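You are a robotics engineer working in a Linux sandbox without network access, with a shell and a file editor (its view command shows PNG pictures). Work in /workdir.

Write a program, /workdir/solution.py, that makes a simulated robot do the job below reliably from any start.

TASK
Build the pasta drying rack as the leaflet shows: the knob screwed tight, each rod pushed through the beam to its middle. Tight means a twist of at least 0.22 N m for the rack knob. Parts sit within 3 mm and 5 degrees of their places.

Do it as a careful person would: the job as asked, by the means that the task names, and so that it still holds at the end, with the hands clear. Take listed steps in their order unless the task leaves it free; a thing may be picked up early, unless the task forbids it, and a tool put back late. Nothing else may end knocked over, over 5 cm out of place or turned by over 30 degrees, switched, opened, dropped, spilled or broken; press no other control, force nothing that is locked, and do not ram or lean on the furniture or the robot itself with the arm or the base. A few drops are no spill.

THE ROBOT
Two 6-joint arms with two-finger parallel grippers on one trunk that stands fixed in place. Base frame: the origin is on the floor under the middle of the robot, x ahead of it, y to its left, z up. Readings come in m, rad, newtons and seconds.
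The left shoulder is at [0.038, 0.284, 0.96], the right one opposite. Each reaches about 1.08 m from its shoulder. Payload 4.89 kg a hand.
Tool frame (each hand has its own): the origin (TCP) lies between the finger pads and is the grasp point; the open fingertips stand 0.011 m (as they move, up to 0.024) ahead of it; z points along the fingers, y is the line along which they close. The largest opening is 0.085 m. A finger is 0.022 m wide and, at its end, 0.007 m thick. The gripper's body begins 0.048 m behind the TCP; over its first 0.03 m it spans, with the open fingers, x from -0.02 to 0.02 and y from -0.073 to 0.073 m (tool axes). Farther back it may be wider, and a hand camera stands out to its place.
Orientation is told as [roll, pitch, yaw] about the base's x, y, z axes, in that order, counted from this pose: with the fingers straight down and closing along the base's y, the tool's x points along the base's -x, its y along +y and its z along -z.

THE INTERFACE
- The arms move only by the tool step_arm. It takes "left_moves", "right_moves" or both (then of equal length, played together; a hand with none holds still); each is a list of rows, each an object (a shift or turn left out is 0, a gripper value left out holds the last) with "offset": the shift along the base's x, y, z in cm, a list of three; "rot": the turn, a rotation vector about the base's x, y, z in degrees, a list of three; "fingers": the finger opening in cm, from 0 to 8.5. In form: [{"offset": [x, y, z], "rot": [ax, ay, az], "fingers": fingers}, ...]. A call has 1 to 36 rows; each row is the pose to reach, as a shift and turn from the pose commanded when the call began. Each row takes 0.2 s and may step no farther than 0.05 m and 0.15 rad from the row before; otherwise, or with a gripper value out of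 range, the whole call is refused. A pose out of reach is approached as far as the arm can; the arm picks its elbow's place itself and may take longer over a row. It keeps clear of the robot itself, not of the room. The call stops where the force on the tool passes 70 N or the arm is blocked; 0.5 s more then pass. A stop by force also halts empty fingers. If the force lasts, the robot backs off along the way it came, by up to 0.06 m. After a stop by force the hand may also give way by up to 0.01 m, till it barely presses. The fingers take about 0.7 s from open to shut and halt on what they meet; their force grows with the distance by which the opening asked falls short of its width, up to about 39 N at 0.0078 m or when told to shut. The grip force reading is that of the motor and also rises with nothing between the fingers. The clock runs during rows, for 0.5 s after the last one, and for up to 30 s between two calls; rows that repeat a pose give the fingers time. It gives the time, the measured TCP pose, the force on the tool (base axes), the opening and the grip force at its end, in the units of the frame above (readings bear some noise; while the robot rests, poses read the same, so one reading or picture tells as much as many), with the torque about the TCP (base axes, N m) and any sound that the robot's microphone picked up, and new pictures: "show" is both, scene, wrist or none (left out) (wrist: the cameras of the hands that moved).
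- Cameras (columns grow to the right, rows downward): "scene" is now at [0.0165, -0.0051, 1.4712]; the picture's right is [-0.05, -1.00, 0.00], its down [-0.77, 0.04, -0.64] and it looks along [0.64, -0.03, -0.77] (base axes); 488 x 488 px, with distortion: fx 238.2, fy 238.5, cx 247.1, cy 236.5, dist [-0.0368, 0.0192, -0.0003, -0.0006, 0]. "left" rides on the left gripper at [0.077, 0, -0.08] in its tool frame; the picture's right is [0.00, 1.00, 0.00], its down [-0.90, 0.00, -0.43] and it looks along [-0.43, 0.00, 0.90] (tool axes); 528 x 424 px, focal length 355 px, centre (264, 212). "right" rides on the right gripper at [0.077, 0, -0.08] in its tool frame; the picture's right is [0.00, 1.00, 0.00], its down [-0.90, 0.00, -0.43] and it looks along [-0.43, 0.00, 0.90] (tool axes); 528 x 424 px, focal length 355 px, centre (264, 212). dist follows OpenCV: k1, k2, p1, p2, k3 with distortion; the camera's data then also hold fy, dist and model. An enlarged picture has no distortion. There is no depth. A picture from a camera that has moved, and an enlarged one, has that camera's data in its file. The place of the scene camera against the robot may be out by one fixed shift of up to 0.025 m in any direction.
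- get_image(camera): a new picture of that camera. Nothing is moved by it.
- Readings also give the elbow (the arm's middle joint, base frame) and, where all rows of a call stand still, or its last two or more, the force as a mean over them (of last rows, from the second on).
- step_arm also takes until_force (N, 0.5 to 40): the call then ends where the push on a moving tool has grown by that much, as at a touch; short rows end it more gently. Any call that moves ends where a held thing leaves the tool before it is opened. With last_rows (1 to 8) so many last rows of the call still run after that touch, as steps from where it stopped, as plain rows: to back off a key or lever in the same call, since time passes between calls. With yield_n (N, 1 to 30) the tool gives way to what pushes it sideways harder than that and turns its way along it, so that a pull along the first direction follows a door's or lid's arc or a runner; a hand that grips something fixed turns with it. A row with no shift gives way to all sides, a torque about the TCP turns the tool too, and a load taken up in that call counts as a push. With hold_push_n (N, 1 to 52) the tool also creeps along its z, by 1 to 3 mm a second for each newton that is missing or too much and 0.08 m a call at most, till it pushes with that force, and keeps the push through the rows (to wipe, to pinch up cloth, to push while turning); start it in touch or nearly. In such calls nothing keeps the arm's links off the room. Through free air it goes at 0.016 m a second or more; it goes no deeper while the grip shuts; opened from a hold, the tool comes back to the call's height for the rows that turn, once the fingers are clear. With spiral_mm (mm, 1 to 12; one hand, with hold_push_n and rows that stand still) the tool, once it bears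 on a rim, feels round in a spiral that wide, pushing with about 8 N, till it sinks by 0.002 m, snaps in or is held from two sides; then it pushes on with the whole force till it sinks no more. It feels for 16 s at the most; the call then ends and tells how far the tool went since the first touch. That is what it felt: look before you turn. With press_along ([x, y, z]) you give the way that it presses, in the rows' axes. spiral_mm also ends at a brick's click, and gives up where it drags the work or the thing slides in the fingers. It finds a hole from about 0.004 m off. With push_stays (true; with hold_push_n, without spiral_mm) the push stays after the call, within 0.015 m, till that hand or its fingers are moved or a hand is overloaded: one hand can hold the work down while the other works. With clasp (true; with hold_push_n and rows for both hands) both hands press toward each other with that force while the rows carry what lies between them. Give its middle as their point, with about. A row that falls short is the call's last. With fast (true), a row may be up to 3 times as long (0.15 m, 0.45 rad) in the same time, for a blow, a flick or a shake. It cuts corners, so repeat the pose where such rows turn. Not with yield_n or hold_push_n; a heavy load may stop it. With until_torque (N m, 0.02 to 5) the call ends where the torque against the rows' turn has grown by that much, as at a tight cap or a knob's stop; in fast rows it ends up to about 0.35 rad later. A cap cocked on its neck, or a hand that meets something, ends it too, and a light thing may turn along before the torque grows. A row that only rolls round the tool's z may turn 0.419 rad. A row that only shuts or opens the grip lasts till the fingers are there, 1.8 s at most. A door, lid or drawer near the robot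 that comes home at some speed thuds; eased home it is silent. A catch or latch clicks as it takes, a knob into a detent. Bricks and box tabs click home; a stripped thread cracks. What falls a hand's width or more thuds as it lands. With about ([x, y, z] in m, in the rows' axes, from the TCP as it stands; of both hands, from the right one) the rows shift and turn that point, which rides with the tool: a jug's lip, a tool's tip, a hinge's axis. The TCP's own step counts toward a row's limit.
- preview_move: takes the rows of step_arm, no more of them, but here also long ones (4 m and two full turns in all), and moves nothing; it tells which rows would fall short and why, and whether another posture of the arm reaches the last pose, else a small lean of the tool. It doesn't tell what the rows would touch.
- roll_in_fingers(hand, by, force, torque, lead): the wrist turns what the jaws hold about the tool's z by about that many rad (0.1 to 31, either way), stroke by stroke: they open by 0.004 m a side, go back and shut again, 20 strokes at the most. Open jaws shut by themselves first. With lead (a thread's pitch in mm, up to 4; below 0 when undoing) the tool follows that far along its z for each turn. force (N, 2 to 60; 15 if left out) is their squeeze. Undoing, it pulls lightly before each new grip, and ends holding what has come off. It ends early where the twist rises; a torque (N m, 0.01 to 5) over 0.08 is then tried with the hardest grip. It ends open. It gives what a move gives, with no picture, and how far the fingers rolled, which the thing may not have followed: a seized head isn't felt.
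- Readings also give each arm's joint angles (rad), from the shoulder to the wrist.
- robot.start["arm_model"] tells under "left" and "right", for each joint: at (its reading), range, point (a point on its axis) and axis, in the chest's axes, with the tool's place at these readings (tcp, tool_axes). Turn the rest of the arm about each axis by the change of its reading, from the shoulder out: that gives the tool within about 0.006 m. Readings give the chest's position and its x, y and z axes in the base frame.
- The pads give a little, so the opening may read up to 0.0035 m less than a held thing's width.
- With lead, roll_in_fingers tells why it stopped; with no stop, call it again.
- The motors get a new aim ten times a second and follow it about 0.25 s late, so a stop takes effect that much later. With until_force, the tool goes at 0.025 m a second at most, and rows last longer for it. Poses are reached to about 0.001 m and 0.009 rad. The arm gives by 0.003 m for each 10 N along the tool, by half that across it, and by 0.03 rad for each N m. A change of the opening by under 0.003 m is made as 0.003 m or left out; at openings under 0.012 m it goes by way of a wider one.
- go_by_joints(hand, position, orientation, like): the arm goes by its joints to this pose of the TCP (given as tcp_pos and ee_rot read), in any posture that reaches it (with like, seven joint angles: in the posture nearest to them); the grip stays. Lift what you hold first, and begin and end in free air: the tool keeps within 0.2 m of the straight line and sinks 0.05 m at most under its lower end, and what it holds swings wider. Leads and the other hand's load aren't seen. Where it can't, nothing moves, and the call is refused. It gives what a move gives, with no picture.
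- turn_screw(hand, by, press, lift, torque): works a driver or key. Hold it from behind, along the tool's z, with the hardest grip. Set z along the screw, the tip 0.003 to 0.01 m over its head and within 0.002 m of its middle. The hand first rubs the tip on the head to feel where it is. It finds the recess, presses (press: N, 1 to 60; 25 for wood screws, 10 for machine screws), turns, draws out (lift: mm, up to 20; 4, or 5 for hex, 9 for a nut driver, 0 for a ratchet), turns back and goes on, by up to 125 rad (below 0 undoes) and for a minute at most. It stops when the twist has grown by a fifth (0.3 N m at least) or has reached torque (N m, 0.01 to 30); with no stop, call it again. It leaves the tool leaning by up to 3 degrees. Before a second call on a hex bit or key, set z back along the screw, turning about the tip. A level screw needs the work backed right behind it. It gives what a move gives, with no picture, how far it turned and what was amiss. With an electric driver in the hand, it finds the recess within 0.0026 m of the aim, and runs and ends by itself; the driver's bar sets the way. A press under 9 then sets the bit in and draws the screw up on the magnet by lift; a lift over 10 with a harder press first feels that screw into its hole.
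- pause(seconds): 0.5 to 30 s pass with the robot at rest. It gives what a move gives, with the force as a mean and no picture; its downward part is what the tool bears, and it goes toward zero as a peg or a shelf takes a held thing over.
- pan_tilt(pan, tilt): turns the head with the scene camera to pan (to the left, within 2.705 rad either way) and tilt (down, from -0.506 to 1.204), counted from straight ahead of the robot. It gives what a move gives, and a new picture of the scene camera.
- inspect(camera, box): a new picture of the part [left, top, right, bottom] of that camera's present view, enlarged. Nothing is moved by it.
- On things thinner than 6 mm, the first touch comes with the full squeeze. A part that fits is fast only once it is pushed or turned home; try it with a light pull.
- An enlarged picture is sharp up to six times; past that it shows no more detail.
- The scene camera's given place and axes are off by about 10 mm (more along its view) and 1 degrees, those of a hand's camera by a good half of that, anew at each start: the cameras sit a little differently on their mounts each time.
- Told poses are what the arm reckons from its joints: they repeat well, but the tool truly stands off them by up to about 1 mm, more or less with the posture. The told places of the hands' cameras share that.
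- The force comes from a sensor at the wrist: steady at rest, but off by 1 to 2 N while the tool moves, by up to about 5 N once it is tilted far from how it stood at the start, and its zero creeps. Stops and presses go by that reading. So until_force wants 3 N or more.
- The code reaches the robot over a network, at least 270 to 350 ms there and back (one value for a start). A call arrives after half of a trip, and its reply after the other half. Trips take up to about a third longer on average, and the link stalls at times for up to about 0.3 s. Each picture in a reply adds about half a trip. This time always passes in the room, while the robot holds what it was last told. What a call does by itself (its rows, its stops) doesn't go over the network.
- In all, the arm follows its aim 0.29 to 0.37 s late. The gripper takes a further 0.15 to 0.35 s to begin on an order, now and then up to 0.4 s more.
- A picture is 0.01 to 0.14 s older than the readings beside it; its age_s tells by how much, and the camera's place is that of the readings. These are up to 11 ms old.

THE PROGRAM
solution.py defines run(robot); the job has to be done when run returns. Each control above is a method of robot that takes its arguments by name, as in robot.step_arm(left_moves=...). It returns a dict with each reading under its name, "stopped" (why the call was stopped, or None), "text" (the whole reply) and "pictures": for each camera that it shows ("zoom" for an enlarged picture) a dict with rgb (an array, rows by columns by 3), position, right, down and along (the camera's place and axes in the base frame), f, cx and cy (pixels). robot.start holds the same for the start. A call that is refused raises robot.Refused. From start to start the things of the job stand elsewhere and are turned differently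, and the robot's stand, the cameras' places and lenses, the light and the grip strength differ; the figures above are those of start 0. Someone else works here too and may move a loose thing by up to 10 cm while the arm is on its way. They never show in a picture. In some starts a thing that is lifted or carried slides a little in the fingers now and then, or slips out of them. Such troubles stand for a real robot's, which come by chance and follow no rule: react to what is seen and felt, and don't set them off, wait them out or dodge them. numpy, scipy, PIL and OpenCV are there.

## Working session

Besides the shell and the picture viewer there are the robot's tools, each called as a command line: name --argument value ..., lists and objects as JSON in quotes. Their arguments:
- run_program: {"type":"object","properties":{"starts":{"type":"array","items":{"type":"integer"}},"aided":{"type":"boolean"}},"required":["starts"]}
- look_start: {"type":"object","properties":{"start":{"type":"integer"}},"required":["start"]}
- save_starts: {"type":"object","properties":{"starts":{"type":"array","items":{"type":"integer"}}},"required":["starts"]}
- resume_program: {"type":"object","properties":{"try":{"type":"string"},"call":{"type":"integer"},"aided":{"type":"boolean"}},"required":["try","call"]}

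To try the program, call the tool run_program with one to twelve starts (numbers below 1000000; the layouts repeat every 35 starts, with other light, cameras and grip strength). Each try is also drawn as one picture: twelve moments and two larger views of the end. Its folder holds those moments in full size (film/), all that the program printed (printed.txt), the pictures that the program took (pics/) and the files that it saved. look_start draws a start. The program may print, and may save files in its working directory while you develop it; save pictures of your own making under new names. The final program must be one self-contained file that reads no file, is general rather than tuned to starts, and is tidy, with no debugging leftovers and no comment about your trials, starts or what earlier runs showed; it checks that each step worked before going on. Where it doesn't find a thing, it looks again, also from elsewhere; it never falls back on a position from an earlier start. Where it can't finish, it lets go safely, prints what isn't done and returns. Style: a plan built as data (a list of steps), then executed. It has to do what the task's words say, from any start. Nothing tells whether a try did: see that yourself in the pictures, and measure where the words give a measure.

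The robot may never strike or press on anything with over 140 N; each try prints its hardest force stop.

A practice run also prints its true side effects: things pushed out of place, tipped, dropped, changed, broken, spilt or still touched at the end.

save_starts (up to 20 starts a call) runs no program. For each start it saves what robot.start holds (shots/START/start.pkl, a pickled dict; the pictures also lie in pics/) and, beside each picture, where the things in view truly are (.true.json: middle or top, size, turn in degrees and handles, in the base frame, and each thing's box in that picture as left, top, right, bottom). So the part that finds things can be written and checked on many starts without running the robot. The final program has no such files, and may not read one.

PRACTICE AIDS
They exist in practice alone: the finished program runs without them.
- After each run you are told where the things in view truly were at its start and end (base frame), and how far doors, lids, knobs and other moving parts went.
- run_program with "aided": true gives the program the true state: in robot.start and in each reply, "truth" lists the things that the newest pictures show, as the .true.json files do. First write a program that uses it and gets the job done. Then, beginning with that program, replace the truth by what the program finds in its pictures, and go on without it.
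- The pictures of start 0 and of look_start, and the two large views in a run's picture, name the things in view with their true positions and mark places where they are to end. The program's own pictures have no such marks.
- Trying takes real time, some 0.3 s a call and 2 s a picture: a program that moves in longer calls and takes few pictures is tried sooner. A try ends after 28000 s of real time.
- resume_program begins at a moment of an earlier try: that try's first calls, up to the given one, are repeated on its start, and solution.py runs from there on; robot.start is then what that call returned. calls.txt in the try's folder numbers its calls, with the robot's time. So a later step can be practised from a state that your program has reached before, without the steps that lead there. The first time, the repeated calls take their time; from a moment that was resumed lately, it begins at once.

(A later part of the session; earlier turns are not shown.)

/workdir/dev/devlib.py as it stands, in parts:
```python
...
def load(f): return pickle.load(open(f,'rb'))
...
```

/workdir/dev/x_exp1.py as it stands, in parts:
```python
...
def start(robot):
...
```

```bash
cd /workdir; cat dev/e_hand.py dev/x_log.py dev/x_exp1.py dev/x_run.py; cat dev/b.sh dev/build.py
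```

```text
class Trouble(Exception):
    """Something didn't go as it should."""


class Thing:
    def __init__(self, kind, at):
        self.kind, self.pose = kind, at

    @property
    def blocks(self):
        return placed(self.pose, self.kind.blocks)


def camera_pose(picture):
    axes = np.array([picture["right"], picture["down"], picture["along"]]).T
    return pose(picture["position"], Rotation.from_matrix(axes).as_matrix())


def steps_between(a, b, step):
    distance, angle = gap(a, b)
    count = int(max(distance / step, angle / min(6.0, 300 * step))) + 1
    return [between(a, b, (k + 1) / count) for k in range(count)]


class Hand:
    """One arm with its gripper and camera. Its poses count as the camera's told place has them."""

    def __init__(self, robot, readings, side):
        self.robot, self.readings, self.side = robot, readings, side
        self.arm = Arm(readings["arm_model"][side], readings["chest position"])
        self.mount, self.offset, self.aim = NOMINAL_MOUNT, np.eye(4), self.told
        self.held, self.grip = None, None

    def call(self, control, **arguments):
        reply = getattr(self.robot, control)(**arguments)
        self.readings.update(reply)
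        return reply

    def read(self, name):
        return np.array(self.readings[f"{self.side}_{name}"])

    @property
    def told(self):
        return pose(self.read("tcp_pos"), Rotation.from_euler("xyz", self.read("ee_rot")).as_matrix()) @ DOWN

    @property
    def tool(self):
        return self.told @ self.offset

    @property
    def target(self):
        return self.aim @ self.offset

    @property
    def opening(self):
        return float(np.clip(self.read("opening"), 0, OPEN))

    @property
    def angles(self):
        return self.read("joint angles")[self.arm.joints]

    def blocks(self):
        """Blocks round this arm, for the other one to keep away from."""
        tools, balls = self.arm.follow(self.angles[None])
        out = [Block(pose(ball[:3]), np.full(3, 0.055)) for ball in balls[0]]
        out += placed(tools[0], [block((-0.045, -0.045, -0.25), (0.1, 0.045, -0.07)), block((-0.02, -0.075, -0.08), (0.02, 0.075, -0.02)),
                                 block((-0.012, -self.opening / 2 - 0.02, -0.02), (0.012, self.opening / 2 + 0.02, 0.024))])
        return out + (placed(tools[0] @ self.grip, self.held.kind.blocks) if self.held else [])

    def room(self, angles, opening, blocks, load=None):
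        """How far the arm, the hand and its load keep from the blocks at each row of joint angles."""
        tools, arm = self.arm.follow(angles)
        balls = hand_balls(opening) if load is None else np.vstack([hand_balls(opening), load])
        hand = carried(tools, balls)
        apart = norm(hand[:, 5:, None, :3] - arm[:, None, :8, :3], axis=-1) - hand[:, 5:, None, 3]
        return np.minimum(clearance(np.concatenate([arm, hand], 1), blocks), apart.min((1, 2)) - 0.04)

    def fits(self, tools, opening, blocks, margin, load=None):
        """Which of these poses the hand reaches with room to spare."""
        angles, good = self.arm.solve(tools)
        if good.any():
            good[good] = self.room(angles[good], opening, blocks, load) > margin
        return good

    def play(self, tools, opening=None, **options):
        """Takes the tool through these poses, a row each. Returns why it stopped short, if it did."""
        for first in range(0, len(tools), 26):
            way = [tool @ inv(self.offset) for tool in tools[first:first + 26]]
            rows = [{"offset": (100 * (to[:3, 3] - self.aim[:3, 3])).tolist(),
                     "rot": np.degrees(rotvec(to @ inv(self.aim))).tolist()} for to in way]
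            if opening is not None:
                rows[0]["fingers"] = 100 * opening
            stopped = self.call("step_arm", **{f"{self.side}_moves": rows}, **options)["stopped"]
            if stopped:
                fine = [p for a, b in zip([self.aim] + way, way) for p in steps_between(a, b, 0.0002)]
                self.aim = min(fine, key=lambda p: norm(p[:3, 3] - self.read("tcp_pos")))
            else:
                self.aim = way[-1]
            distance, angle = gap(self.aim, self.told)
            if distance > 0.012 or angle > 4:
                self.aim, stopped = self.told, stopped or "fell short"
            if stopped:
                return stopped
        return None

    def straight(self, goal, step=0.02, rest=0, **options):
        return self.play(steps_between(self.target, goal, step) + [goal] * rest, **options)

    def travel(self, goal, blocks, opening=None):
        """Goes to a pose by a way that keeps clear of the blocks."""
        (end,), (reached,) = self.arm.solve([goal])
        if not reached:
            raise Trouble(f"the {self.side} arm doesn't reach there")
        load = fill(placed(self.grip, self.held.kind.blocks), 0.025) if self.held else None
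        widest = max(self.opening, opening or 0)
        start = self.angles
        least = self.room(np.array([start, end]), widest, blocks, load) - 0.002
        if least[1] < 0:
            raise Trouble(f"there is no room for the {self.side} hand")

        def spaced(a, b):
            return np.linspace(a, b, 2 + int(norm(b - a) / 0.02))

        def free(a, b):
            angles = spaced(a, b)
            needed = np.minimum(least[0] + 0.05 * norm(angles - start, axis=1), least[1] + 0.05 * norm(angles - end, axis=1))
            return (np.all((angles > self.arm.low - 0.07) & (angles < self.arm.high + 0.07))
                    and np.all(self.room(angles, widest, blocks, load) > np.minimum(needed, 0.03)))

        way = find_route(start, end, free)
        if way is None:
            raise Trouble(f"the {self.side} arm finds no way")
        rows = []
        for a, b in zip(way, way[1:]):
            tools = self.arm.follow(spaced(a, b))[0]
            spans = np.array([gap(p, q) for p, q in zip(tools, tools[1:])]) / (0.035, 6.0)
            count = int(spans.max() * len(spans)) + 1
            rows += [*self.arm.follow(np.linspace(a, b, count + 1)[1:])[0], tools[-1]]
        stopped = self.play(rows[:-2] + [goal] * 3, opening)
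        if stopped:
            raise Trouble(f"the {self.side} arm was stopped on its way: {stopped}")

    def set_fingers(self, opening):
        self.call("step_arm", **{f"{self.side}_moves": [{"fingers": 100 * opening}]})

    def settle(self, goal, point=(0, 0, 0), tolerance=0.00025):
        """Corrects the aim till the tool stands at the goal; most of all this point of its frame."""
        self.straight(goal, rest=2)
        for _ in range(4):
            miss = apply(goal, point) - apply(self.tool, point)
            if norm(miss) < tolerance:
                break
            self.play([pose(0.9 * miss) @ self.target] * 3)

    def picture(self, box=None):
        if box is None:
            return self.call("get_image", camera=self.side)["pictures"][self.side]
        return self.call("inspect", camera=self.side, box=[int(b) for b in box])["pictures"]["zoom"]

    def calibrate(self):
        """Finds how the camera sits on the hand, from pictures of the empty fingers."""
        shots = []
        for opening, close_up in ((0.06, False), (0.04, True), (0.025, True), (OPEN, False)):
            self.call("step_arm", **{f"{self.side}_moves": [{"fingers": 100 * opening}] * 7})
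            if not shots:
                self.lens = self.picture()
            height, width = self.lens["rgb"].shape[:2]
            box = (width / 4, height / 2, 3 * width / 4, height) if close_up else None
            shots.append((self.picture(box) if shots else self.lens, self.opening))
        self.mount, support = find_mount(shots)
        return support

    def look(self, points=None):
        """A view from the hand's camera; if points are given, enlarged to just hold them."""
        box = None
        if points is not None:
            whole = View(self.lens, self.tool @ self.mount)
            pixels = np.clip(whole.pixels(points), 0, whole.size)
            share = np.clip(np.max((pixels.max(0) - pixels.min(0) + 12) / whole.size), 0.2, 1)
            corner = np.clip((pixels.max(0) + pixels.min(0) - share * whole.size) / 2, 0, (1 - share) * whole.size)
            box = np.r_[corner, corner + share * whole.size] if share < 0.9 else None
        picture = self.picture(box)
        tool = camera_pose(picture) @ inv(NOMINAL_MOUNT)
        self.offset = inv(self.told) @ tool
        return View(picture, tool @ self.mount, tool, placed(tool, finger_screens(self.opening)))


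# ---- dev harness
import pickle, base64, zlib, time, os
np.set_printoptions(precision=4, suppress=True, linewidth=200)
STATE = None
DEV = dict(calls=0, pics=0, truth={}, rods=[])
def log(*a):
    with open('log.txt', 'a') as f: print(f"[{DEV['calls']}]", *a, file=f)
def P6(T):
    return 'mm %s deg %s' % (np.round(T[:3, 3] * 1000, 2), np.round(np.degrees(rotvec(T)), 2))
_call = Hand.call
def call(self, control, **kw):
    r = _call(self, control, **kw)
    DEV['calls'] += 1
    for t in r.get('truth') or []: DEV['truth'][t['name']] = t
    rods = [t for t in r.get('truth') or [] if t['name'] == 'drying rod']
    if rods: DEV['rods'] = rods
    if control not in ('get_image', 'inspect'):
        opts = {k: (len(v) if 'moves' in k else v) for k, v in kw.items()}
        extra = [l for l in r['text'].split('\n') if not l.startswith(('left_', 'right_', 'clock', 'chest', 'head', 'truth', 'left joints', 'right joints', 'stopped'))]
        log('   ', control, opts, 't', r.get('clock'), 'at', self.read('tcp_pos'), 'F', self.read('wrist_force'), 'M', self.read('torque'), 'o', self.read('opening'), self.read('grip_force'), (r['stopped'] or '')[:75], *extra)
    return r
Hand.call = call
def draw(view, outline, frame, img, col, scale):
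    for p in visible_outline(view, outline, frame)[1]:
        cv2.circle(img, tuple(int(k) for k in np.round(((p + 0.5) * scale - 0.5) * 8)), 6, col, -1, cv2.LINE_AA, 3)
_fit = fit
def fit(outline, views, guess, freedom, reach=0.003, carriers=None, centre=None):
    f = _fit(outline, views, guess, freedom, reach, carriers, centre)
    v = views[-1]; o = outline[-1] if isinstance(outline, list) else outline; c = carriers[-1] if carriers else np.eye(4)
    img = cv2.resize(v.rgb.clip(0, 255).astype(np.uint8), None, fx=1.5, fy=1.5, interpolation=cv2.INTER_CUBIC)
    draw(v, o, c @ guess, img, (0, 255, 255), 1.5); draw(v, o, c @ f.pose, img, (255, 0, 255), 1.5)
    DEV['pics'] += 1
    name = f"f{DEV['calls']:03d}_{DEV['pics']:03d}_{o.__name__[:-8]}"
    cv2.imwrite(name + '.jpg', img[..., ::-1])
    log('  fit', name, 'support %.2f' % f.support, f.count, 'moved', P6(inv(guess) @ f.pose))
    return f
_look = Hand.look
def look(self, points=None):
    v = _look(self, points)
    pickle.dump(dict(rgb=v.rgb.astype(np.uint8), f=v.f, cx=v.centre[0] + 0.5, cy=v.centre[1] + 0.5, camera=v.camera, tool=v.tool, opening=self.opening,
                     side=self.side, grip=self.grip, truth=dict(DEV['truth'])), open(f"v{DEV['calls']:03d}.pkl", 'wb'))
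    return v
Hand.look = look

def truth_pose(name):
    t = DEV['truth'][name]; c = np.array(t['centre'])
    if name == 'rack post': return pose(c) @ turn(Z, t['yaw'] + 90) @ shift(x=-STUD_TOP / 2)
    return pose((c[0], c[1], 0.74)) @ turn(Z, t['yaw'])
TABLE = 0.74
class W: pass
def save(w, name):
    d = dict(calls=DEV['calls'], things={k: t.pose for k, t in w.things.items()}, readings={k: v for k, v in w.L.readings.items() if k not in ('pictures', 'truth')}, extra=w.extra, truth=DEV['truth'], rods=DEV['rods'],
             hands={h.side: dict(mount=h.mount, offset=h.offset, aim=h.aim, grip=h.grip, lens={**h.lens, 'rgb': np.zeros_like(h.lens['rgb'])}, held=next((k for k, t in w.things.items() if t is h.held), None)) for h in (w.L, w.R)})
    pickle.dump(d, open(f'ck_{name}.pkl', 'wb')); log('checkpoint', name, DEV['calls'])
KINDS = dict(base=BASE, post=POST, beam=BEAM, spacer=SPACER, knob=KNOB)
def start(robot):
    w = W(); w.extra = {}
    if STATE:
        d = pickle.loads(zlib.decompress(base64.b64decode(STATE))); DEV.update(calls=d['calls'], truth=d['truth'], rods=d['rods'])
        rd = d['readings']; w.extra = d['extra']
        w.things = {k: Thing(KINDS.get(k, ROD), p) for k, p in d['things'].items()}
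        w.L, w.R = Hand(robot, rd, 'left'), Hand(robot, rd, 'right')
        for h in (w.L, w.R):
            h.__dict__.update(d['hands'][h.side]); h.held = w.things.get(h.held)
        return w
    rd = dict(robot.start)
    for t in rd['truth']: DEV['truth'][t['name']] = t
    DEV['rods'] = [t for t in rd['truth'] if t['name'] == 'drying rod']
    w.L, w.R = Hand(robot, rd, 'left'), Hand(robot, rd, 'right')
    w.things = {k: Thing(KINDS[k], truth_pose(n)) for k, n in dict(base='pasta rack base', post='rack post', beam='rack beam', spacer='spacer ring', knob='rack knob').items()}
    for k, t in enumerate(DEV['rods']): w.things[f'rod{k}'] = Thing(ROD, pose(t['centre']) @ turn(Z, t['yaw'] + 90))
    return w
def obstacles(w, h, *without):
    o = w.R if h is w.L else w.L
    out = [block((0.55, -1, 0.6), (1.4, 1, TABLE)), block((1.13, -1, 0.6), (1.4, 1, 1.3))] + o.blocks()
    return out + [b for t in w.things.values() if t is not h.held and t is not o.held and t not in without for b in t.blocks]
def grasp_at(part, kind, x, z, pitch, yaw, floor):
    tool = part @ hand_pose((x, 0, z), yaw, pitch)
    balls = carried(tool, hand_balls(kind.width))
    return tool @ shift(z=(np.min(balls[:, 2] - balls[:, 3]) - floor) / -tool[2, 2])
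def corners(t, grow=0.008): return fill(placed(t.pose, t.kind.blocks, grow), 0.05)[:, :3]
def screens(w, v, *without):
    v.screens += [b for t in w.things.values() if t not in without for b in t.blocks]; return v
def locate(w, h, t, reach=0.004):
    v = screens(w, h.look(corners(t)), t)
    f = fit(t.kind.outline, [v], t.pose, (0.005, 0.005, 0.0005, 0.1, 0.1, 0 if t.kind in (SPACER, KNOB) else 2), reach)
    t.pose = f.pose; log('located', t.kind.name, P6(t.pose)); return f
def in_hand(w, h, reach=0.002):
    t = h.held; t.pose = h.tool @ h.grip
    v = h.look(corners(t, 0.004))
    f = fit(t.kind.outline, [v], h.grip, (0.002, 0.0003, 0.002, 0.3, 2, 0.3), reach, [v.tool])
    log('in hand', t.kind.name, P6(f.pose)); return f, v
def pick(w, h, t, x, z, pitch, yaw, floor, opening, hover=0.06):
    h.travel(grasp_at(t.pose, t.kind, x, z, pitch, yaw, floor) @ shift(z=-hover), obstacles(w, h), OPEN)
    locate(w, h, t)
    g = grasp_at(t.pose, t.kind, x, z, pitch, yaw, floor)
    h.straight(g @ shift(z=-0.035), opening=opening)
    s = h.straight(g, rest=2, until_force=6)
    log('grasp miss', P6(inv(g) @ h.tool), s)
    h.set_fingers(0)
    log('closed miss', P6(inv(g) @ h.tool))
    m = inv(t.pose) @ h.tool @ inv(inv(t.pose) @ g)
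    h.held, h.grip = t, inv(g) @ t.pose @ inv(twist([m[0, 3], 0, m[2, 3], 0, rotvec(m)[1], 0]))
    log('grip', P6(h.grip))
    in_hand(w, h)
def lift(w, h, dz): h.straight(shift(z=dz) @ h.target, 0.012)
def release(w, h, opening, back=0.06):
    t = h.held; t.pose = h.tool @ h.grip; h.held = h.grip = None
    h.set_fingers(opening); h.straight(h.target @ shift(z=-back))
def put(w, h, place, opening):
    t = h.held
    h.travel(shift(z=0.05) @ place @ inv(h.grip), obstacles(w, h))
    in_hand(w, h)
    h.straight(shift(z=0.008) @ place @ inv(h.grip))
    s = h.straight(shift(z=-0.004) @ place @ inv(h.grip), 0.002, until_force=4)
    log('put', s, P6(inv(place) @ h.tool @ h.grip))
    release(w, h, opening); t.pose = place
def stage1(w):
    L, R, T = w.L, w.R, w.things
    for h, sg in ((R, -1), (L, 1)):
        h.travel(hand_pose((0.70, sg * 0.5, 0.9), 0, 20), obstacles(w, h))
        log('mount', h.calibrate(), P6(inv(NOMINAL_MOUNT) @ h.mount))
    R.travel(hand_pose((0.55, -0.45, 1.0)), obstacles(w, R))
    save(w, 'cal')
def stage2(w):
    L, R, T = w.L, w.R, w.things
    pick(w, L, T['post'], 0.11, 0, 0, 0, TABLE + 0.003, 0.045)
    lift(w, L, 0.06)
    put(w, L, pose((0.93, 0.47, TABLE + 0.012)) @ turn(Z, -95), 0.045)
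    pick(w, L, T['base'], 0, 0.028, 0, 0, TABLE + 0.0225, OPEN)
    lift(w, L, 0.06)
    put(w, L, pose((0.74, -0.02, TABLE)) @ turn(Z, -50), OPEN)
    save(w, 'moved')
    pick(w, L, T['post'], 0.08, 0, 45, 0, TABLE + 0.003, 0.045)
    lift(w, L, 0.06)
    seat = T['base'].pose @ shift(z=BOSS_TOP) @ turn(Y, -90)
    L.travel(shift(z=0.03) @ seat @ inv(L.grip), obstacles(w, L))
    L.straight(shift(z=0.012) @ seat @ inv(L.grip), rest=3)
    f, v = in_hand(w, L)
    locate(w, L, T['base'])
    save(w, 'hover')
def stage3(w):
    L, R, T = w.L, w.R, w.things
    post, base = T['post'], T['base']
    def both():
        v = L.look()
        f = fit(POST.outline, [v], L.grip, (0.002, 0.0003, 0.002, 0.3, 2, 0.3), 0.002, [v.tool])
        v.screens += placed(v.tool @ f.pose, POST.blocks, 0.001)
        b = fit(BASE.outline, [v], base.pose, (0.003, 0.003, 0.002, 0.2, 0.2, 1), 0.002)
        log('foot in socket', P6(inv(b.pose) @ v.tool @ f.pose @ turn(Y, 90)))
        return f, b
    f, b = both(); L.grip, base.pose = f.pose, b.pose
    seat = lambda z: base.pose @ shift(z=z) @ turn(Y, -90) @ inv(L.grip)
    L.settle(seat(BOSS_TOP + 0.003), L.grip[:3, 3])
    both()
    s = L.straight(seat(0.0), 0.003, until_force=5)
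    log('foot', P6(inv(base.pose) @ L.tool @ L.grip @ turn(Y, 90)))
    both()
    for F in (8, 15):
        s = L.straight(shift(z=-0.015) @ L.target, 0.002, until_force=F)
        log('foot', P6(inv(base.pose) @ L.tool @ L.grip @ turn(Y, 90)))
    both()
    release(w, L, 0.06, 0.06)
    post.pose = base.pose @ shift(z=SOCKET_FLOOR) @ turn(Y, -90)
    locate(w, L, base)
    save(w, 'post')
def rack_top(n):
    def rack_outline(eye):
        # frame: middle of the post's top, x along the beam
        out, solid, z = [], [upright_block(0.0115, 0.0115, -0.2, -0.0005)], 0
        e = box_edges((-POST_HALF, -POST_HALF, -0.2), (POST_HALF, POST_HALF, 0), eye, 0.001); out.append(e[e[:, 2] > -0.03])
        if n >= 1:
            e = beam_outline(eye + NOTCH_DEPTH * Z) - np.r_[NOTCH_DEPTH * Z, 0, 0, 0]; out.append(e); z = BEAM_TOP - NOTCH_DEPTH
            solid.append(upright_block(0.139, 0.0125, -NOTCH_DEPTH + 0.0005, z - 0.0005))
        if n >= 2:
            out.append(spacer_outline(eye - z * Z) + np.r_[z * Z, 0, 0, 0]); z += SPACER_TOP
            solid.append(upright_block(0.0085, 0.0085, z - SPACER_TOP, z - 0.0005))
        out.append(flanks((z + 0.001) * Z, (STUD_TOP - POST_TOP - 0.001) * Z, STUD_RADIUS, eye, 0.0007))
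        out = np.vstack(out)
        return out[~hidden(out[:, :3], eye, solid + [upright_block(0.002, 0.002, 0, STUD_TOP - POST_TOP)])]
    return rack_outline
def sight(w, h, n, over):
    top = w.extra['top']; vs = []
    h.travel(over @ shift(0, 0.05, -0.005), obstacles(w, h))
    for side in (1, -1):
        h.straight(over @ shift(0, side * 0.05, 0), rest=3)
        if side == 1: h.grip = in_hand(w, h)[0].pose
        v = h.look(apply(top, fill([upright_block(0.025, 0.025, -0.015, 0.05)])[:, :3]))
        v.screens += placed(v.tool @ h.grip, h.held.kind.blocks, 0.001); vs.append(v)
        fit(rack_top(n), vs[-1:], top, (0.003, 0.003, 0.003, 0.2, 0.2, 1), 0.003)
    w.extra['top'] = fit(rack_top(n), vs, top, (0.003, 0.003, 0.003, 0.2, 0.2, 1), 0.003).pose
    log('top', P6(w.extra['top']), 'vs base', P6(inv(w.things['base'].pose) @ w.extra['top']))
    return w.extra['top']
def lower(w, h, seat, spin, dz):
    h.straight(seat @ shift(z=dz + 0.008) @ spin @ inv(h.grip))
    h.straight(seat @ shift(z=dz + 0.002) @ spin @ inv(h.grip), rest=2)
    log('above', P6(inv(seat @ spin) @ h.tool @ h.grip))
    h.straight(seat @ shift(z=-0.004) @ spin @ inv(h.grip), 0.003, until_force=5)
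    log('down', P6(inv(seat @ spin) @ h.tool @ h.grip))
def stage4(w):
    L, R, T = w.L, w.R, w.things
    beam, base = T['beam'], T['base']
    T['post'].pose = base.pose @ shift(z=SOCKET_FLOOR) @ turn(Y, -90)
    beam.pose = beam.pose @ turn(Z, 180)
    pick(w, L, beam, 0, 0.02, -10, 0, TABLE + 0.008, 0.045)
    lift(w, L, 0.06)
    w.extra['top'] = top = base.pose @ shift(z=SOCKET_FLOOR + POST_TOP)
    top = sight(w, L, 0, top @ shift(z=STUD_TOP - POST_TOP + 0.008) @ inv(L.grip))
    save(w, 'beamhover')
    lower(w, L, top @ shift(z=-NOTCH_DEPTH), np.eye(4), 0.048)
    L.straight(shift(z=-0.01) @ L.target, 0.002, until_force=12)
    log('pressed', P6(inv(top) @ L.tool @ L.grip))
    release(w, L, 0.05, 0.04)
    save(w, 'beam')
    t = T['spacer']; t.pose = pose(t.pose[:3, 3]) @ turn(Z, -20)
    pick(w, L, t, 0, 0.004, 0, 0, TABLE + 0.001, 0.04)
    lift(w, L, 0.06)
    top = sight(w, L, 1, top @ shift(z=STUD_TOP - POST_TOP + 0.015) @ turn(Z, 30) @ inv(L.grip))
    lower(w, L, top @ shift(z=0.024), turn(Z, 30), 0.018)
    release(w, L, 0.05, 0.04)
    save(w, 'spacer')
    t = T['knob']; t.pose = pose(t.pose[:3, 3]) @ turn(Z, -20)
    pick(w, L, t, 0, 0.016, 0, 0, TABLE + 0.006, 0.05)
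    lift(w, L, 0.06)
    top = sight(w, L, 2, top @ shift(z=STUD_TOP - POST_TOP + 0.015) @ turn(Z, 30) @ inv(L.grip))
    lower(w, L, top @ shift(z=0.032), turn(Z, 30), 0.010)
    save(w, 'knobon')
def tr(n): t = DEV['truth'].get(n); log('truth', n, t and {k: v for k, v in t.items() if k not in ('box', 'name', 'size')})
def stage5(w):
    L, R, T = w.L, w.R, w.things
    for k in range(3):
        r = L.call('roll_in_fingers', hand='left', by=25, lead=1.0, torque=0.3, force=15)
        log(r['text']); log('tool', P6(L.tool)); L.aim = L.told
        v = L.look(); tr('rack knob'); tr('pasta rack base'); tr('rack beam')
        if 'twist' in r['text'] or r['stopped']: break
    L.held = L.grip = None
    T['knob'].pose = w.extra['top'] @ shift(z=0.032)
    L.straight(shift(z=0.035) @ L.target, opening=0.06)
    L.look()
    save(w, 'tight')
def rod_pick(w, k, roll=0):
    R, t = w.R, w.things[f'rod{k}']
    t.pose = t.pose @ turn(X, roll)
    pick(w, R, t, -0.042, 0, -25, 0, TABLE + 0.0078, 0.028)
    lift(w, R, 0.05)
    return t
def rod_aim(w, y):
    R, beam = w.R, w.things['beam']
    seat = lambda x: beam.pose @ shift(y, 0, HOLE_HEIGHT) @ turn(Z, -90) @ shift(x=x) @ inv(R.grip)
    R.travel(shift(z=0.11) @ seat(-0.04), obstacles(w, R))
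    v = R.look()
    f = fit(ROD.outline, [v], R.grip, (0.002, 0.0003, 0.002, 0, 2, 0.3), 0.002, [v.tool]); R.grip = f.pose
    v.screens += placed(v.tool @ R.grip, ROD.blocks, 0.001) + w.things['knob'].blocks
    beam.pose = fit(BEAM.outline, [v], beam.pose, (0.005, 0.005, 0.002, 0.5, 0.5, 2), 0.005).pose
    log('beam', P6(beam.pose))
    R.straight(shift(z=0.06) @ seat(-0.16)); R.straight(seat(-0.16)); R.straight(seat(-0.143), rest=2)
    hole = beam.pose @ shift(y, 0, HOLE_HEIGHT) @ turn(Z, -90)
    v = R.look(apply(hole, fill([block((-0.04, -0.015, -0.015), (0, 0.015, 0.015))])[:, :3]))
    log('rod', P6(inv(hole) @ R.tool @ R.grip))
    fit(ROD.outline, [v], R.grip, (0.002, 0.0003, 0.002, 0, 2, 0.3), 0.001, [v.tool])
    fit(BEAM.outline, [v], beam.pose, (0.001, 0.001, 0.001, 0.1, 0.1, 0.1), 0.001)
    return seat, hole
def stage6(w):
    L, R, T = w.L, w.R, w.things
    L.straight(shift(z=-0.035) @ L.target, rest=1); L.set_fingers(0)
    L.play([L.target] * 5, hold_push_n=15)
    L.aim = L.told
    a0 = L.told
    for tq in (0.15, 0.3):
        L.play([L.target @ turn(Z, 1.5 * k) for k in range(1, 15)], hold_push_n=15, until_torque=tq)
        L.aim = L.told
        log('turned', P6(inv(a0) @ L.told)); L.call('pause', seconds=0.5)
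    L.set_fingers(0.06); L.straight(shift(z=0.035) @ L.target); L.look(); tr('rack knob'); tr('pasta rack base'); tr('rack beam')
    T['base'].pose = truth_pose('pasta rack base'); T['post'].pose = T['base'].pose @ shift(z=SOCKET_FLOOR) @ turn(Y, -90)
    T['beam'].pose = shift(z=0.235) @ truth_pose('rack beam') @ turn(Z, 0)
    if T['beam'].pose[0, 1] > 0: T['beam'].pose = T['beam'].pose @ turn(Z, 180)
    L.travel(hand_pose((0.6, 0.4, 1.0)), obstacles(w, L))
    t = rod_pick(w, 0)
    seat, hole = rod_aim(w, 0.04)
    save(w, 'rodaim')
    for x in (-0.131, -0.125, -0.115, -0.10, -0.07, -0.04, -0.02, -0.01, 0):
        s = R.straight(seat(x), 0.004, until_force=3)
        log('rod', P6(inv(hole) @ R.tool @ R.grip))
        if s: break
    R.look(); tr('pasta rack base'); tr('rack beam')

def rod_aim(w, y):
    R, beam = w.R, w.things['beam']
    hole = lambda: beam.pose @ shift(y, 0, HOLE_HEIGHT) @ turn(Z, -90)
    seat = lambda x, z=0: hole() @ shift(x, 0, z) @ inv(R.grip)
    R.travel(seat(-0.04, 0.11), obstacles(w, R))
    v = R.look()
    f = fit(ROD.outline, [v], R.grip, (0.002, 0.0003, 0.002, 0, 2, 0.3), 0.002, [v.tool]); R.grip = f.pose
    sc = list(v.screens); v.screens += placed(v.tool @ R.grip, ROD.blocks, 0.001) + w.things['knob'].blocks
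    beam.pose = fit(BEAM.outline, [v], beam.pose, (0.005, 0.005, 0.002, 0.5, 0.5, 2), 0.005).pose
    v.screens = sc
    log('beam', P6(beam.pose))
    R.straight(seat(-0.16, 0.06)); R.straight(seat(-0.16, -0.009)); R.straight(seat(-0.143, -0.009), rest=2)
    u = R.look(apply(hole(), fill([block((-0.04, -0.015, -0.015), (0, 0.015, 0.015))])[:, :3]))
    R.grip = fit(ROD.outline, [v, u], R.grip, (0.001, 0.0003, 0.001, 0, 1, 0.3), 0.001, [v.tool, u.tool]).pose
    u.screens += placed(u.tool @ R.grip, ROD.blocks, 0.0005)
    beam.pose = fit(BEAM.outline, [u], beam.pose, (0.002, 0, 0.002, 0, 0, 0), 0.002).pose
    R.straight(seat(-0.143)); R.straight(seat(-0.136), rest=2)
    log('tip', P6(inv(hole()) @ R.tool @ R.grip @ shift(x=ROD_HALF)))
    return seat, hole()
def stage7(w):
    L, R, T = w.L, w.R, w.things
    T['base'].pose = truth_pose('pasta rack base'); T['post'].pose = T['base'].pose @ shift(z=SOCKET_FLOOR) @ turn(Y, -90)
    T['beam'].pose = shift(z=0.235) @ truth_pose('rack beam')
    L.travel(hand_pose((0.6, 0.4, 1.0)), obstacles(w, L))
    t = rod_pick(w, 0)
    seat, hole = rod_aim(w, 0.04)
    save(w, 'rodaim')
    for x in (-0.131, -0.127, -0.123, -0.115, -0.10, -0.07, -0.04, -0.02, -0.01, 0):
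        s = R.straight(seat(x), 0.004, until_force=3)
        R.call('pause', seconds=0.5)
        log('tip', P6(inv(hole) @ R.tool @ R.grip @ shift(x=ROD_HALF)), R.read('mean force'))
        if x in (-0.127, -0.115, -0.07) or s or x == 0:
            R.look(); tr('pasta rack base'); tr('rack beam')
        if s or norm(np.array(DEV['truth']['rack beam']['centre'][:2]) - T['beam'].pose[:2, 3]) > 0.006: break
def stage8(w):
    L, R, T = w.L, w.R, w.things
    L.straight(shift(z=-0.035) @ L.target, rest=1); L.set_fingers(0)
    a0 = L.told
    def go(deg, push):
        L.call('step_arm', left_moves=[{'rot': [0, 0, -deg]}] * 3, hold_push_n=push)
        log('angle %.1f' % np.degrees(rotvec(inv(a0) @ L.told))[2], 'Mz', L.read('torque')[2], 'F', L.read('wrist_force'))
        return L.read('torque')[2]
    for d in [0] + [-1.5] * 6 + [-4] * 5 + [-7] * 3: go(d, 15)
    for k in range(45):
        m = go(6 if k < 4 else 2, 15)
        if abs(m) > 0.36: break
    for k in range(5): go(1.5, 1)
    L.aim = L.told; L.set_fingers(0.06); L.look(); tr('rack knob'); tr('pasta rack base'); tr('rack beam')
def run(robot):
    w = start(robot)
    stage8(w)
cd /workdir/dev; python build.py a_geom.py b_vision.py c_parts.py d_arm.py e_hand.py x_log.py x_exp1.py x_run.py --state ../runs/$1; python -c "import pickle;print(pickle.load(open('../runs/$1','rb'))['calls'])"; date
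"""usage: build.py out files... [--state ckpt]"""
import sys,base64,zlib
args=sys.argv[1:]
state=None
if '--state' in args:
    k=args.index('--state'); state=args[k+1]; args=args[:k]+args[k+2:]
s=''.join(open('/workdir/dev/'+f).read() for f in args)
if state: s+='\nSTATE=%r\n'%base64.b64encode(zlib.compress(open(state,'rb').read())).decode()
open('/workdir/solution.py','w').write(s)
compile(s,'solution.py','exec')
```

```bash
cd /workdir; cat dev/devlib.py dev/dry.py dev/pm.py dev/t_lay.py dev/t_reach.py; ls runs shots shots/0 shots/0/pics; python - <<'E'
import pickle,json
d=pickle.load(open('shots/0/start.pkl','rb'))
print(d.keys())
for k,v in d['pictures'].items(): print(k,{a:(b.shape if hasattr(b,'shape') else b) for a,b in v.items()})
import glob
for f in glob.glob('shots/0/pics/*scene*.true.json'): 
    for t in json.load(open(f)) if isinstance(json.load(open(f)),list) else json.load(open(f)).values(): print(t)
E
```

```text
import pickle,glob,json
from a_geom import *
np.set_printoptions(precision=4,suppress=True,linewidth=170)
def load(f): return pickle.load(open(f,'rb'))
def told_cam(P): 
    A=np.array([P['right'],P['down'],P['along']]).T
    return pose(P['position'],Rotation.from_matrix(A).as_matrix())
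def told_tool(last,h): return pose(last[h+'_tcp_pos'],Rotation.from_euler('xyz',last[h+'_ee_rot']).as_matrix())@DOWN
exec(open('/workdir/dev/b_vision.py').read())
exec(open('/workdir/dev/c_parts.py').read())
NOM=shift(0.077,0,-0.0795)@turn(Y,-25.45)@turn(Z,90)
def draw(view,outline,frame,scale=2,img=None,col=(255,0,255)):
    if img is None: img=cv2.resize(view.rgb.clip(0,255).astype(np.uint8),None,fx=scale,fy=scale,interpolation=cv2.INTER_CUBIC)
    pts,px,n=visible_outline(view,outline,frame)
    for p in px: cv2.circle(img,tuple(np.round(((p+0.5)*scale-0.5)*8).astype(int)),6,col,-1,cv2.LINE_AA,3)
    return img
def show(ims,cols=2,name='/workdir/pics/m.png'):
    h=max(i.shape[0] for i in ims); w=max(i.shape[1] for i in ims)
    M=np.zeros((h*((len(ims)+cols-1)//cols),w*cols,3),np.uint8)
    for k,i in enumerate(ims): M[(k//cols)*h:(k//cols)*h+i.shape[0],(k%cols)*w:(k%cols)*w+i.shape[1]]=i
    cv2.imwrite(name,M[...,::-1])
def fingers(op):
    return [block((-0.016,s*(op/2-0.005),-0.04),(0.016,s*(op/2+0.03),0.028)) for s in(1,-1)]
def lv(f):
    d=load(f); v=View(d,d['camera'],d['tool'],placed(d['tool'],finger_screens(d['opening']))); v.d=d; return v
def crop(img,box,s):
    return cv2.resize(img[box[1]:box[3],box[0]:box[2]],None,fx=s,fy=s,interpolation=cv2.INTER_CUBIC)
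from scipy.optimize import least_squares
def fit_dims(make,p0,psig,groups,reaches=(6,4,2.5,1.5)):
    """groups: (views, pose, freedom(mm,deg)); make(p)-> outline with a fixed number of points for a given eye"""
    p0=np.array(p0,float); n=len(p0)
    sig=np.r_[psig,np.concatenate([np.maximum(np.array(g[2])*[1e-3,1e-3,1e-3,.01745,.01745,.01745],1e-7) for g in groups])]
    x0=np.r_[p0,np.zeros(6*len(groups))]; x=x0.copy()
    for reach in reaches:
        ms=[]
        for gi,(views,F,_) in enumerate(groups):
            Fx=F@twist(x[n+6*gi:n+6*gi+6])
            for v in views:
                eye=apply(inv(Fx),v.camera[:3,3]); E,sel=make(x[:n],eye)
                sel=sel&v.sees(apply(Fx,E[:,:3]))
                m=match(v,lambda e:E[sel],Fx,reach*max(1,v.f/700)); assert len(m.points)==sel.sum()
                ms.append((gi,v,eye,sel,m))
        def r(x):
            out=[]
            for gi,v,eye,sel,m in ms:
                E=make(x[:n],eye)[0][sel]
                out.append(m.weights*np.sum((v.pixels(E[:,:3],groups[gi][1]@twist(x[n+6*gi:n+6*gi+6]))-m.targets)*m.normals,1))
            return np.concatenate(out+[(x-x0)/sig])
        s=least_squares(r,x,x_scale=sig,loss='soft_l1',f_scale=0.4,max_nfev=10); x=s.x
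    print('median',np.median(abs(s.fun[:-len(x)])),'params mm',x[:n]*1000)
    for gi in range(len(groups)): print('  group',gi,x[n+6*gi:n+6*gi+3]*1000,np.degrees(x[n+6*gi+3:n+6*gi+6]))
    return x[:n],[g[1]@twist(x[n+6*gi:n+6*gi+6]) for gi,g in enumerate(groups)]
def ln(a,b,N):
    a=np.array(a,float);b=np.array(b,float); t=np.linspace(0,1,N)[:,None]; return np.hstack([a+t*(b-a),np.tile((b-a)/norm(b-a),(N,1))])
def fl(a,b,r,eye,N):
    E=flanks(a,b,r,eye,1.0); return np.vstack([ln(E[0,:3],E[1,:3],N),ln(E[2,:3],E[3,:3],N)])
"""Runs solution.py against a perfect kinematic robot without pictures."""
import sys,os,pickle,zlib,base64,numpy as np,cv2
from scipy.spatial.transform import Rotation
os.makedirs('/tmp/dry',exist_ok=True); os.chdir('/tmp/dry'); open('log.txt','w').close()
G={'__name__':'sol'}; exec(compile(open('/workdir/solution.py').read(),'solution.py','exec'),G)
globals().update({k:v for k,v in G.items() if not k.startswith('__')})
class Fake:
    class Refused(Exception): pass
    def __init__(s,rd):
        s.start=rd; s.rd=dict(rd); s.arm={h:Arm(rd['arm_model'][h],rd['chest position']) for h in('left','right')}
        s.T={h:pose(rd[h+'_tcp_pos'],Rotation.from_euler('xyz',rd[h+'_ee_rot']).as_matrix())@DOWN for h in s.arm}
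    def reply(s,**k):
        for h,T in s.T.items():
            s.rd[h+'_tcp_pos']=T[:3,3].tolist(); s.rd[h+'_ee_rot']=Rotation.from_matrix((T@DOWN)[:3,:3]).as_euler('xyz').tolist()
            s.rd[h+'_joint angles']=np.insert(s.arm[h].solve([T])[0][0],2,0).tolist()
        return {**s.rd,'stopped':None,'text':'',**k}
    def step_arm(s,**kw):
        for h in s.T:
            T0=s.T[h]; assert len(kw.get(h+'_moves',[]))<=36
            for r in kw.get(h+'_moves',[]):
                T=pose(T0[:3,3]+np.array(r.get('offset',[0,0,0]))/100,cv2.Rodrigues(np.radians(r.get('rot',[0.,0,0])))[0]@T0[:3,:3])
                d,a=gap(T,s.T[h]); assert d<0.05 and a<8.59,(d,a)
                q,ok=s.arm[h].solve([T])
                if not ok[0]: print('OUT OF REACH',h,T[:3,3],q,DEV['calls'])
                s.T[h]=T
                if 'fingers' in r: s.rd[h+'_opening']=max(r['fingers']/100,0.024 if r['fingers']==0 else 0)
        return s.reply()
    def pause(s,**kw): return s.reply(**{'left_mean force':[0,0,0],'right_mean force':[0,0,0]})
    def roll_in_fingers(s,**kw): return s.reply()
    def pic(s,h):
        C=s.T[h]@NOMINAL_MOUNT
        return dict(rgb=np.zeros((424,528,3),np.uint8),f=355,cx=264,cy=212,position=C[:3,3],right=C[:3,0],down=C[:3,1],along=C[:3,2])
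    def get_image(s,camera): return dict(pictures={camera:s.pic(camera)},text='',stopped=None)
    def inspect(s,camera,box): return dict(pictures={'zoom':s.pic(camera)},text='',stopped=None)
G['_fit']=lambda o,v,guess,*a:Fit(guess,1.0,100)
d=pickle.loads(zlib.decompress(base64.b64decode(G['STATE'])))
G['run'](Fake(d['readings'])); print('dry run done',DEV['calls'])
import sys,pickle
from PIL import Image, ImageDraw
out=sys.argv[1]; cols=int(sys.argv[2]); sc=float(sys.argv[3]); fs=sys.argv[4:]
ims=[Image.fromarray(pickle.load(open(f,'rb'))['pic']['rgb']) if f.endswith('pkl') else Image.open(f).convert('RGB') for f in fs]
ims=[i.resize((int(i.size[0]*sc),int(i.size[1]*sc)),Image.LANCZOS) for i in ims]
w=max(i.size[0] for i in ims); h=max(i.size[1] for i in ims)
M=Image.new('RGB',(w*cols,h*((len(ims)+cols-1)//cols)))
for k,i in enumerate(ims):
    ImageDraw.Draw(i).text((2,2),fs[k].split('/')[-1],fill=(255,0,255))
    M.paste(i,((k%cols)*w,(k//cols)*h))
M.save(out)
from devlib import *
ims=[]
for st in range(20):
    T=json.load(open(f'../shots/{st}/pics/000_scene.true.json'))['things']
    im=np.full((330,400,3),255,np.uint8)
    def P(p): return (int(200-p[1]*330),int(330-(p[0]-0.45)*330))
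    for x in (0.6,0.7,0.8,0.9,1.0): cv2.line(im,P((x,-.6)),P((x,.6)),(220,220,220))
    cv2.line(im,P((.5,0)),P((1.3,0)),(220,220,220))
    for t in T:
        n=t['name']; c=np.array(t['centre']); s=t['size']; yaw=t['yaw']
        if t['tilt']==90: s=[s[2],s[0]]; yaw+=90
        if n=='leaflet': continue
        F=pose(c)@turn(Z,yaw)
        pts=apply(F,[[s[0]/2*a,s[1]/2*b,0] for a,b in((1,1),(1,-1),(-1,-1),(-1,1))])
        cv2.polylines(im,[np.array([P(p) for p in pts])],True,{'rack knob':(120,50,0),'spacer ring':(0,0,255),'rack post':(255,0,0),'rack beam':(0,160,0)}.get(n,(0,0,0)))
    cv2.putText(im,str(st),(5,60),0,1,(0,0,0),2)
    ims.append(im[40:300])
show(ims,4)
from devlib import *
exec(open('d_arm.py').read()); exec(open('e_hand.py').read())
def grasp_at(part, kind, x, z, pitch, yaw, floor):
    tool = part @ hand_pose((x, 0, z), yaw, pitch)
    balls = carried(tool, hand_balls(kind.width))
    return tool @ shift(z=(np.min(balls[:, 2] - balls[:, 3]) - floor) / -tool[2, 2])
d=load('../shots/0/start.pkl')
L=Hand(None,d,'left')
tab=[block((0.55,-1,0.6),(1.4,1,0.74))]
for pitch in (45,35):
  print('pitch',pitch,'max x of post middle, rows: heading of stud, columns y')
  for yaw in range(-180,180,15):
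    row=[]
    for y in (0,0.1,0.2,0.3,0.4,0.5):
        xs=np.arange(0.6,1.1,0.01)
        P=np.array([pose((x,y,0.752))@turn(Z,yaw)@shift(x=-0.138) for x in xs])
        G=P@(inv(P[0])@grasp_at(P[0],POST,0.08,0,pitch,0,0.743))
        ok=L.fits(G,0.045,tab,0.001)&L.fits(G@shift(z=-0.05),0.045,tab,0.001)&L.fits(shift(z=0.05)@G,0.045,tab,0.001)
        row.append('%.2f'%xs[ok].max() if ok.any() else ' -- ')
    print('%5d'%yaw,*row)
runs:
002_start0
003_start0
004_start0
005_start0
006_start0
007_start0
007_start11
007_start18
007_start9
008_start0
009_start0
010_start0
011_start0
012_start0
013_start0
014_start0
015_start0

shots:
0
1
10
11
12
13
14
15
16
17
18
19
2
3
4
5
6
7
8
9

shots/0:
pics
start.pkl

shots/0/pics:
000_left.json
000_left.png
000_left.true.json
000_right.json
000_right.png
000_right.true.json
000_scene.json
000_scene.png
000_scene.true.json
dict_keys(['stopped', 'text', 'clock', 'left_tcp_pos', 'left_ee_rot', 'left_wrist_force', 'left_torque', 'left_opening', 'left_grip_force', 'left_joint angles', 'left_elbow', 'right_tcp_pos', 'right_ee_rot', 'right_wrist_force', 'right_torque', 'right_opening', 'right_grip_force', 'right_joint angles', 'right_elbow', 'chest position', 'chest axes', 'head pan, tilt', 'pictures', 'arm_model'])
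scene {'position': (3,), 'right': (3,), 'down': (3,), 'along': (3,), 'f': 238.2, 'cx': 247.1, 'cy': 236.5, 'fy': 238.5, 'dist': (5,), 'model': 'radial', 'age_s': 0.046, 'rgb': (488, 488, 3)}
right {'position': (3,), 'right': (3,), 'down': (3,), 'along': (3,), 'f': 355.1, 'cx': 264.0, 'cy': 212.0, 'age_s': 0.046, 'rgb': (424, 528, 3)}
left {'position': (3,), 'right': (3,), 'down': (3,), 'along': (3,), 'f': 355.1, 'cx': 264.0, 'cy': 212.0, 'age_s': 0.042, 'rgb': (424, 528, 3)}
0.0
[{'name': 'pasta rack base', 'centre': [0.76, -0.092, 0.758], 'size': [0.19, 0.19, 0.036], 'yaw': -21.0, 'tilt': 0, 'foot_top_z': [0.74, 0.776], 'box': [233, 184, 287, 225]}, {'name': 'rack post', 'centre': [0.839, 0.074, 0.752], 'size': [0.024, 0.024, 0.277], 'yaw': -92.0, 'tilt': 90, 'foot_top_z': [0.74, 0.764], 'box': [218, 173, 227, 216]}, {'name': 'rack beam', 'centre': [0.704, 0.268, 0.755], 'size': [0.28, 0.026, 0.03], 'yaw': 105.0, 'tilt': 0, 'foot_top_z': [0.74, 0.77], 'box': [141, 203, 210, 227]}, {'name': 'spacer ring', 'centre': [0.847, 0.205, 0.744], 'size': [0.024, 0.024, 0.009], 'yaw': -158.0, 'tilt': 0, 'foot_top_z': [0.74, 0.749], 'box': [192, 191, 198, 196]}, {'name': 'drying rod', 'centre': [0.841, -0.351, 0.757], 'size': [0.01, 0.01, 0.24], 'yaw': -25.0, 'tilt': 90, 'foot_top_z': [0.751, 0.763], 'box': [290, 181, 342, 195]}, {'name': 'drying rod', 'centre': [0.878, -0.368, 0.757], 'size': [0.01, 0.01, 0.24], 'yaw': -25.0, 'tilt': 90, 'foot_top_z': [0.751, 0.763], 'box': [293, 176, 343, 190]}, {'name': 'drying rod', 'centre': [0.914, -0.385, 0.757], 'size': [0.01, 0.01, 0.24], 'yaw': -25.0, 'tilt': 90, 'foot_top_z': [0.751, 0.763], 'box': [294, 172, 343, 184]}, {'name': 'drying rod', 'centre': [0.95, -0.402, 0.757], 'size': [0.01, 0.01, 0.24], 'yaw': -25.0, 'tilt': 90, 'foot_top_z':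 [0.751, 0.763], 'box': [297, 167, 341, 179]}, {'name': 'drying rod', 'centre': [0.986, -0.419, 0.757], 'size': [0.01, 0.01, 0.24], 'yaw': -25.0, 'tilt': 90, 'foot_top_z': [0.751, 0.763], 'box': [298, 162, 340, 174]}, {'name': 'drying rod', 'centre': [1.022, -0.436, 0.757], 'size': [0.01, 0.01, 0.24], 'yaw': -25.0, 'tilt': 90, 'foot_top_z': [0.751, 0.763], 'box': [301, 158, 342, 169]}, {'name': 'rack knob', 'centre': [0.796, 0.165, 0.753], 'size': [0.034, 0.034, 0.027], 'yaw': -165.0, 'tilt': 0, 'foot_top_z': [0.74, 0.767], 'box': [198, 195, 207, 204]}]
```

View /workdir/start0/pics/000_scene.png

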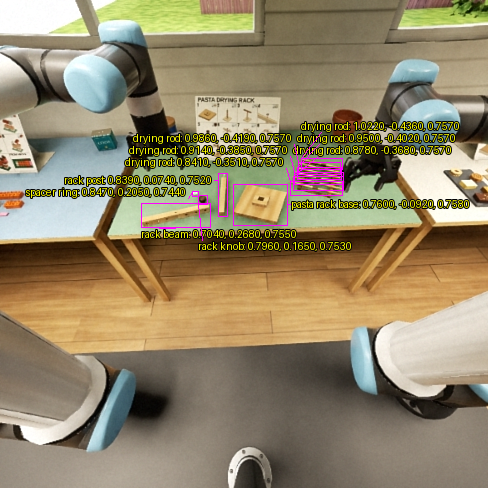

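```bash
cd /workdir/dev; python t_lay.py; cp ../pics/m.png ../pics/lay.png; ls ../runs/007_start18 ../runs/007_start18/pics ../runs/005_start0 ../runs/008_start0 | head -150
```

```text
../runs/005_start0:
calls.txt
film
film.png
p001_left.pkl
p002_zoom.pkl
p003_left.pkl
p004_zoom.pkl
p005_left.pkl
p006_zoom.pkl
p007_left.pkl
p008_zoom.pkl
p009_left.pkl
p010_zoom.pkl
p011_left.pkl
p012_zoom.pkl
p013_left.pkl
p014_zoom.pkl
p015_left.pkl
p016_zoom.pkl
p017_left.pkl
p018_zoom.pkl
p019_left.pkl
p020_zoom.pkl
p021_zoom.pkl
p022_right.pkl
p023_zoom.pkl
p024_right.pkl
p025_zoom.pkl
p026_right.pkl
p027_zoom.pkl
pics
printed.txt
solution.py

../runs/007_start18:
calls.txt
film
film.png
p001_base_left.pkl
p002_base_left.pkl
p003_base_left.pkl
p004_base_left.pkl
p005_base_left.pkl
p006_base_left.pkl
p007_base_left.pkl
p008_fing_left.pkl
p009_fing_left.pkl
p010_fing_left.pkl
p011_fingz_left.pkl
p012_fing_left.pkl
p013_fingz_left.pkl
p014_fing_left.pkl
p015_base_right.pkl
p016_base_right.pkl
p017_base_right.pkl
p018_base_right.pkl
p019_base_right.pkl
p020_base_right.pkl
p021_base_right.pkl
p022_fing_right.pkl
p023_fing_right.pkl
p024_fing_right.pkl
p025_fingz_right.pkl
p026_fing_right.pkl
p027_fingz_right.pkl
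p028_fing_right.pkl
pics
printed.txt
solution.py

../runs/007_start18/pics:
000_left.json
000_left.png
000_right.json
000_right.png
000_scene.json
000_scene.png
005_left.json
005_left.png
008_left.json
008_left.png
012_left.json
012_left.png
016_left.json
016_left.png
020_left.json
020_left.png
024_left.json
024_left.png
027_left.json
027_left.png
032_left.json
032_left.png
036_left.json
036_left.png
039_left.json
039_left.png
040_zoom.json
040_zoom.png
044_left.json
044_left.png
045_zoom.json
045_zoom.png
049_left.json
049_left.png
056_right.json
056_right.png
060_right.json
060_right.png
063_right.json
063_right.png
067_right.json
067_right.png
071_right.json
071_right.png
074_right.json
074_right.png
078_right.json
078_right.png
083_right.json
083_right.png
087_right.json
087_right.png
090_right.json
090_right.png
091_zoom.json
091_zoom.png
095_right.json
095_right.png
096_zoom.json
096_zoom.png
099_right.json
099_right.png

../runs/008_start0:
calls.txt
ck_cal.pkl
f009_001_.jpg
f009_002_.jpg
f018_003_.jpg
f018_004_.jpg
f021_005_post.jpg
f025_006_post.jpg
f028_007_post.jpg
f034_008_base.jpg
f038_009_base.jpg
f041_010_base.jpg
f046_011_base.jpg
film
```

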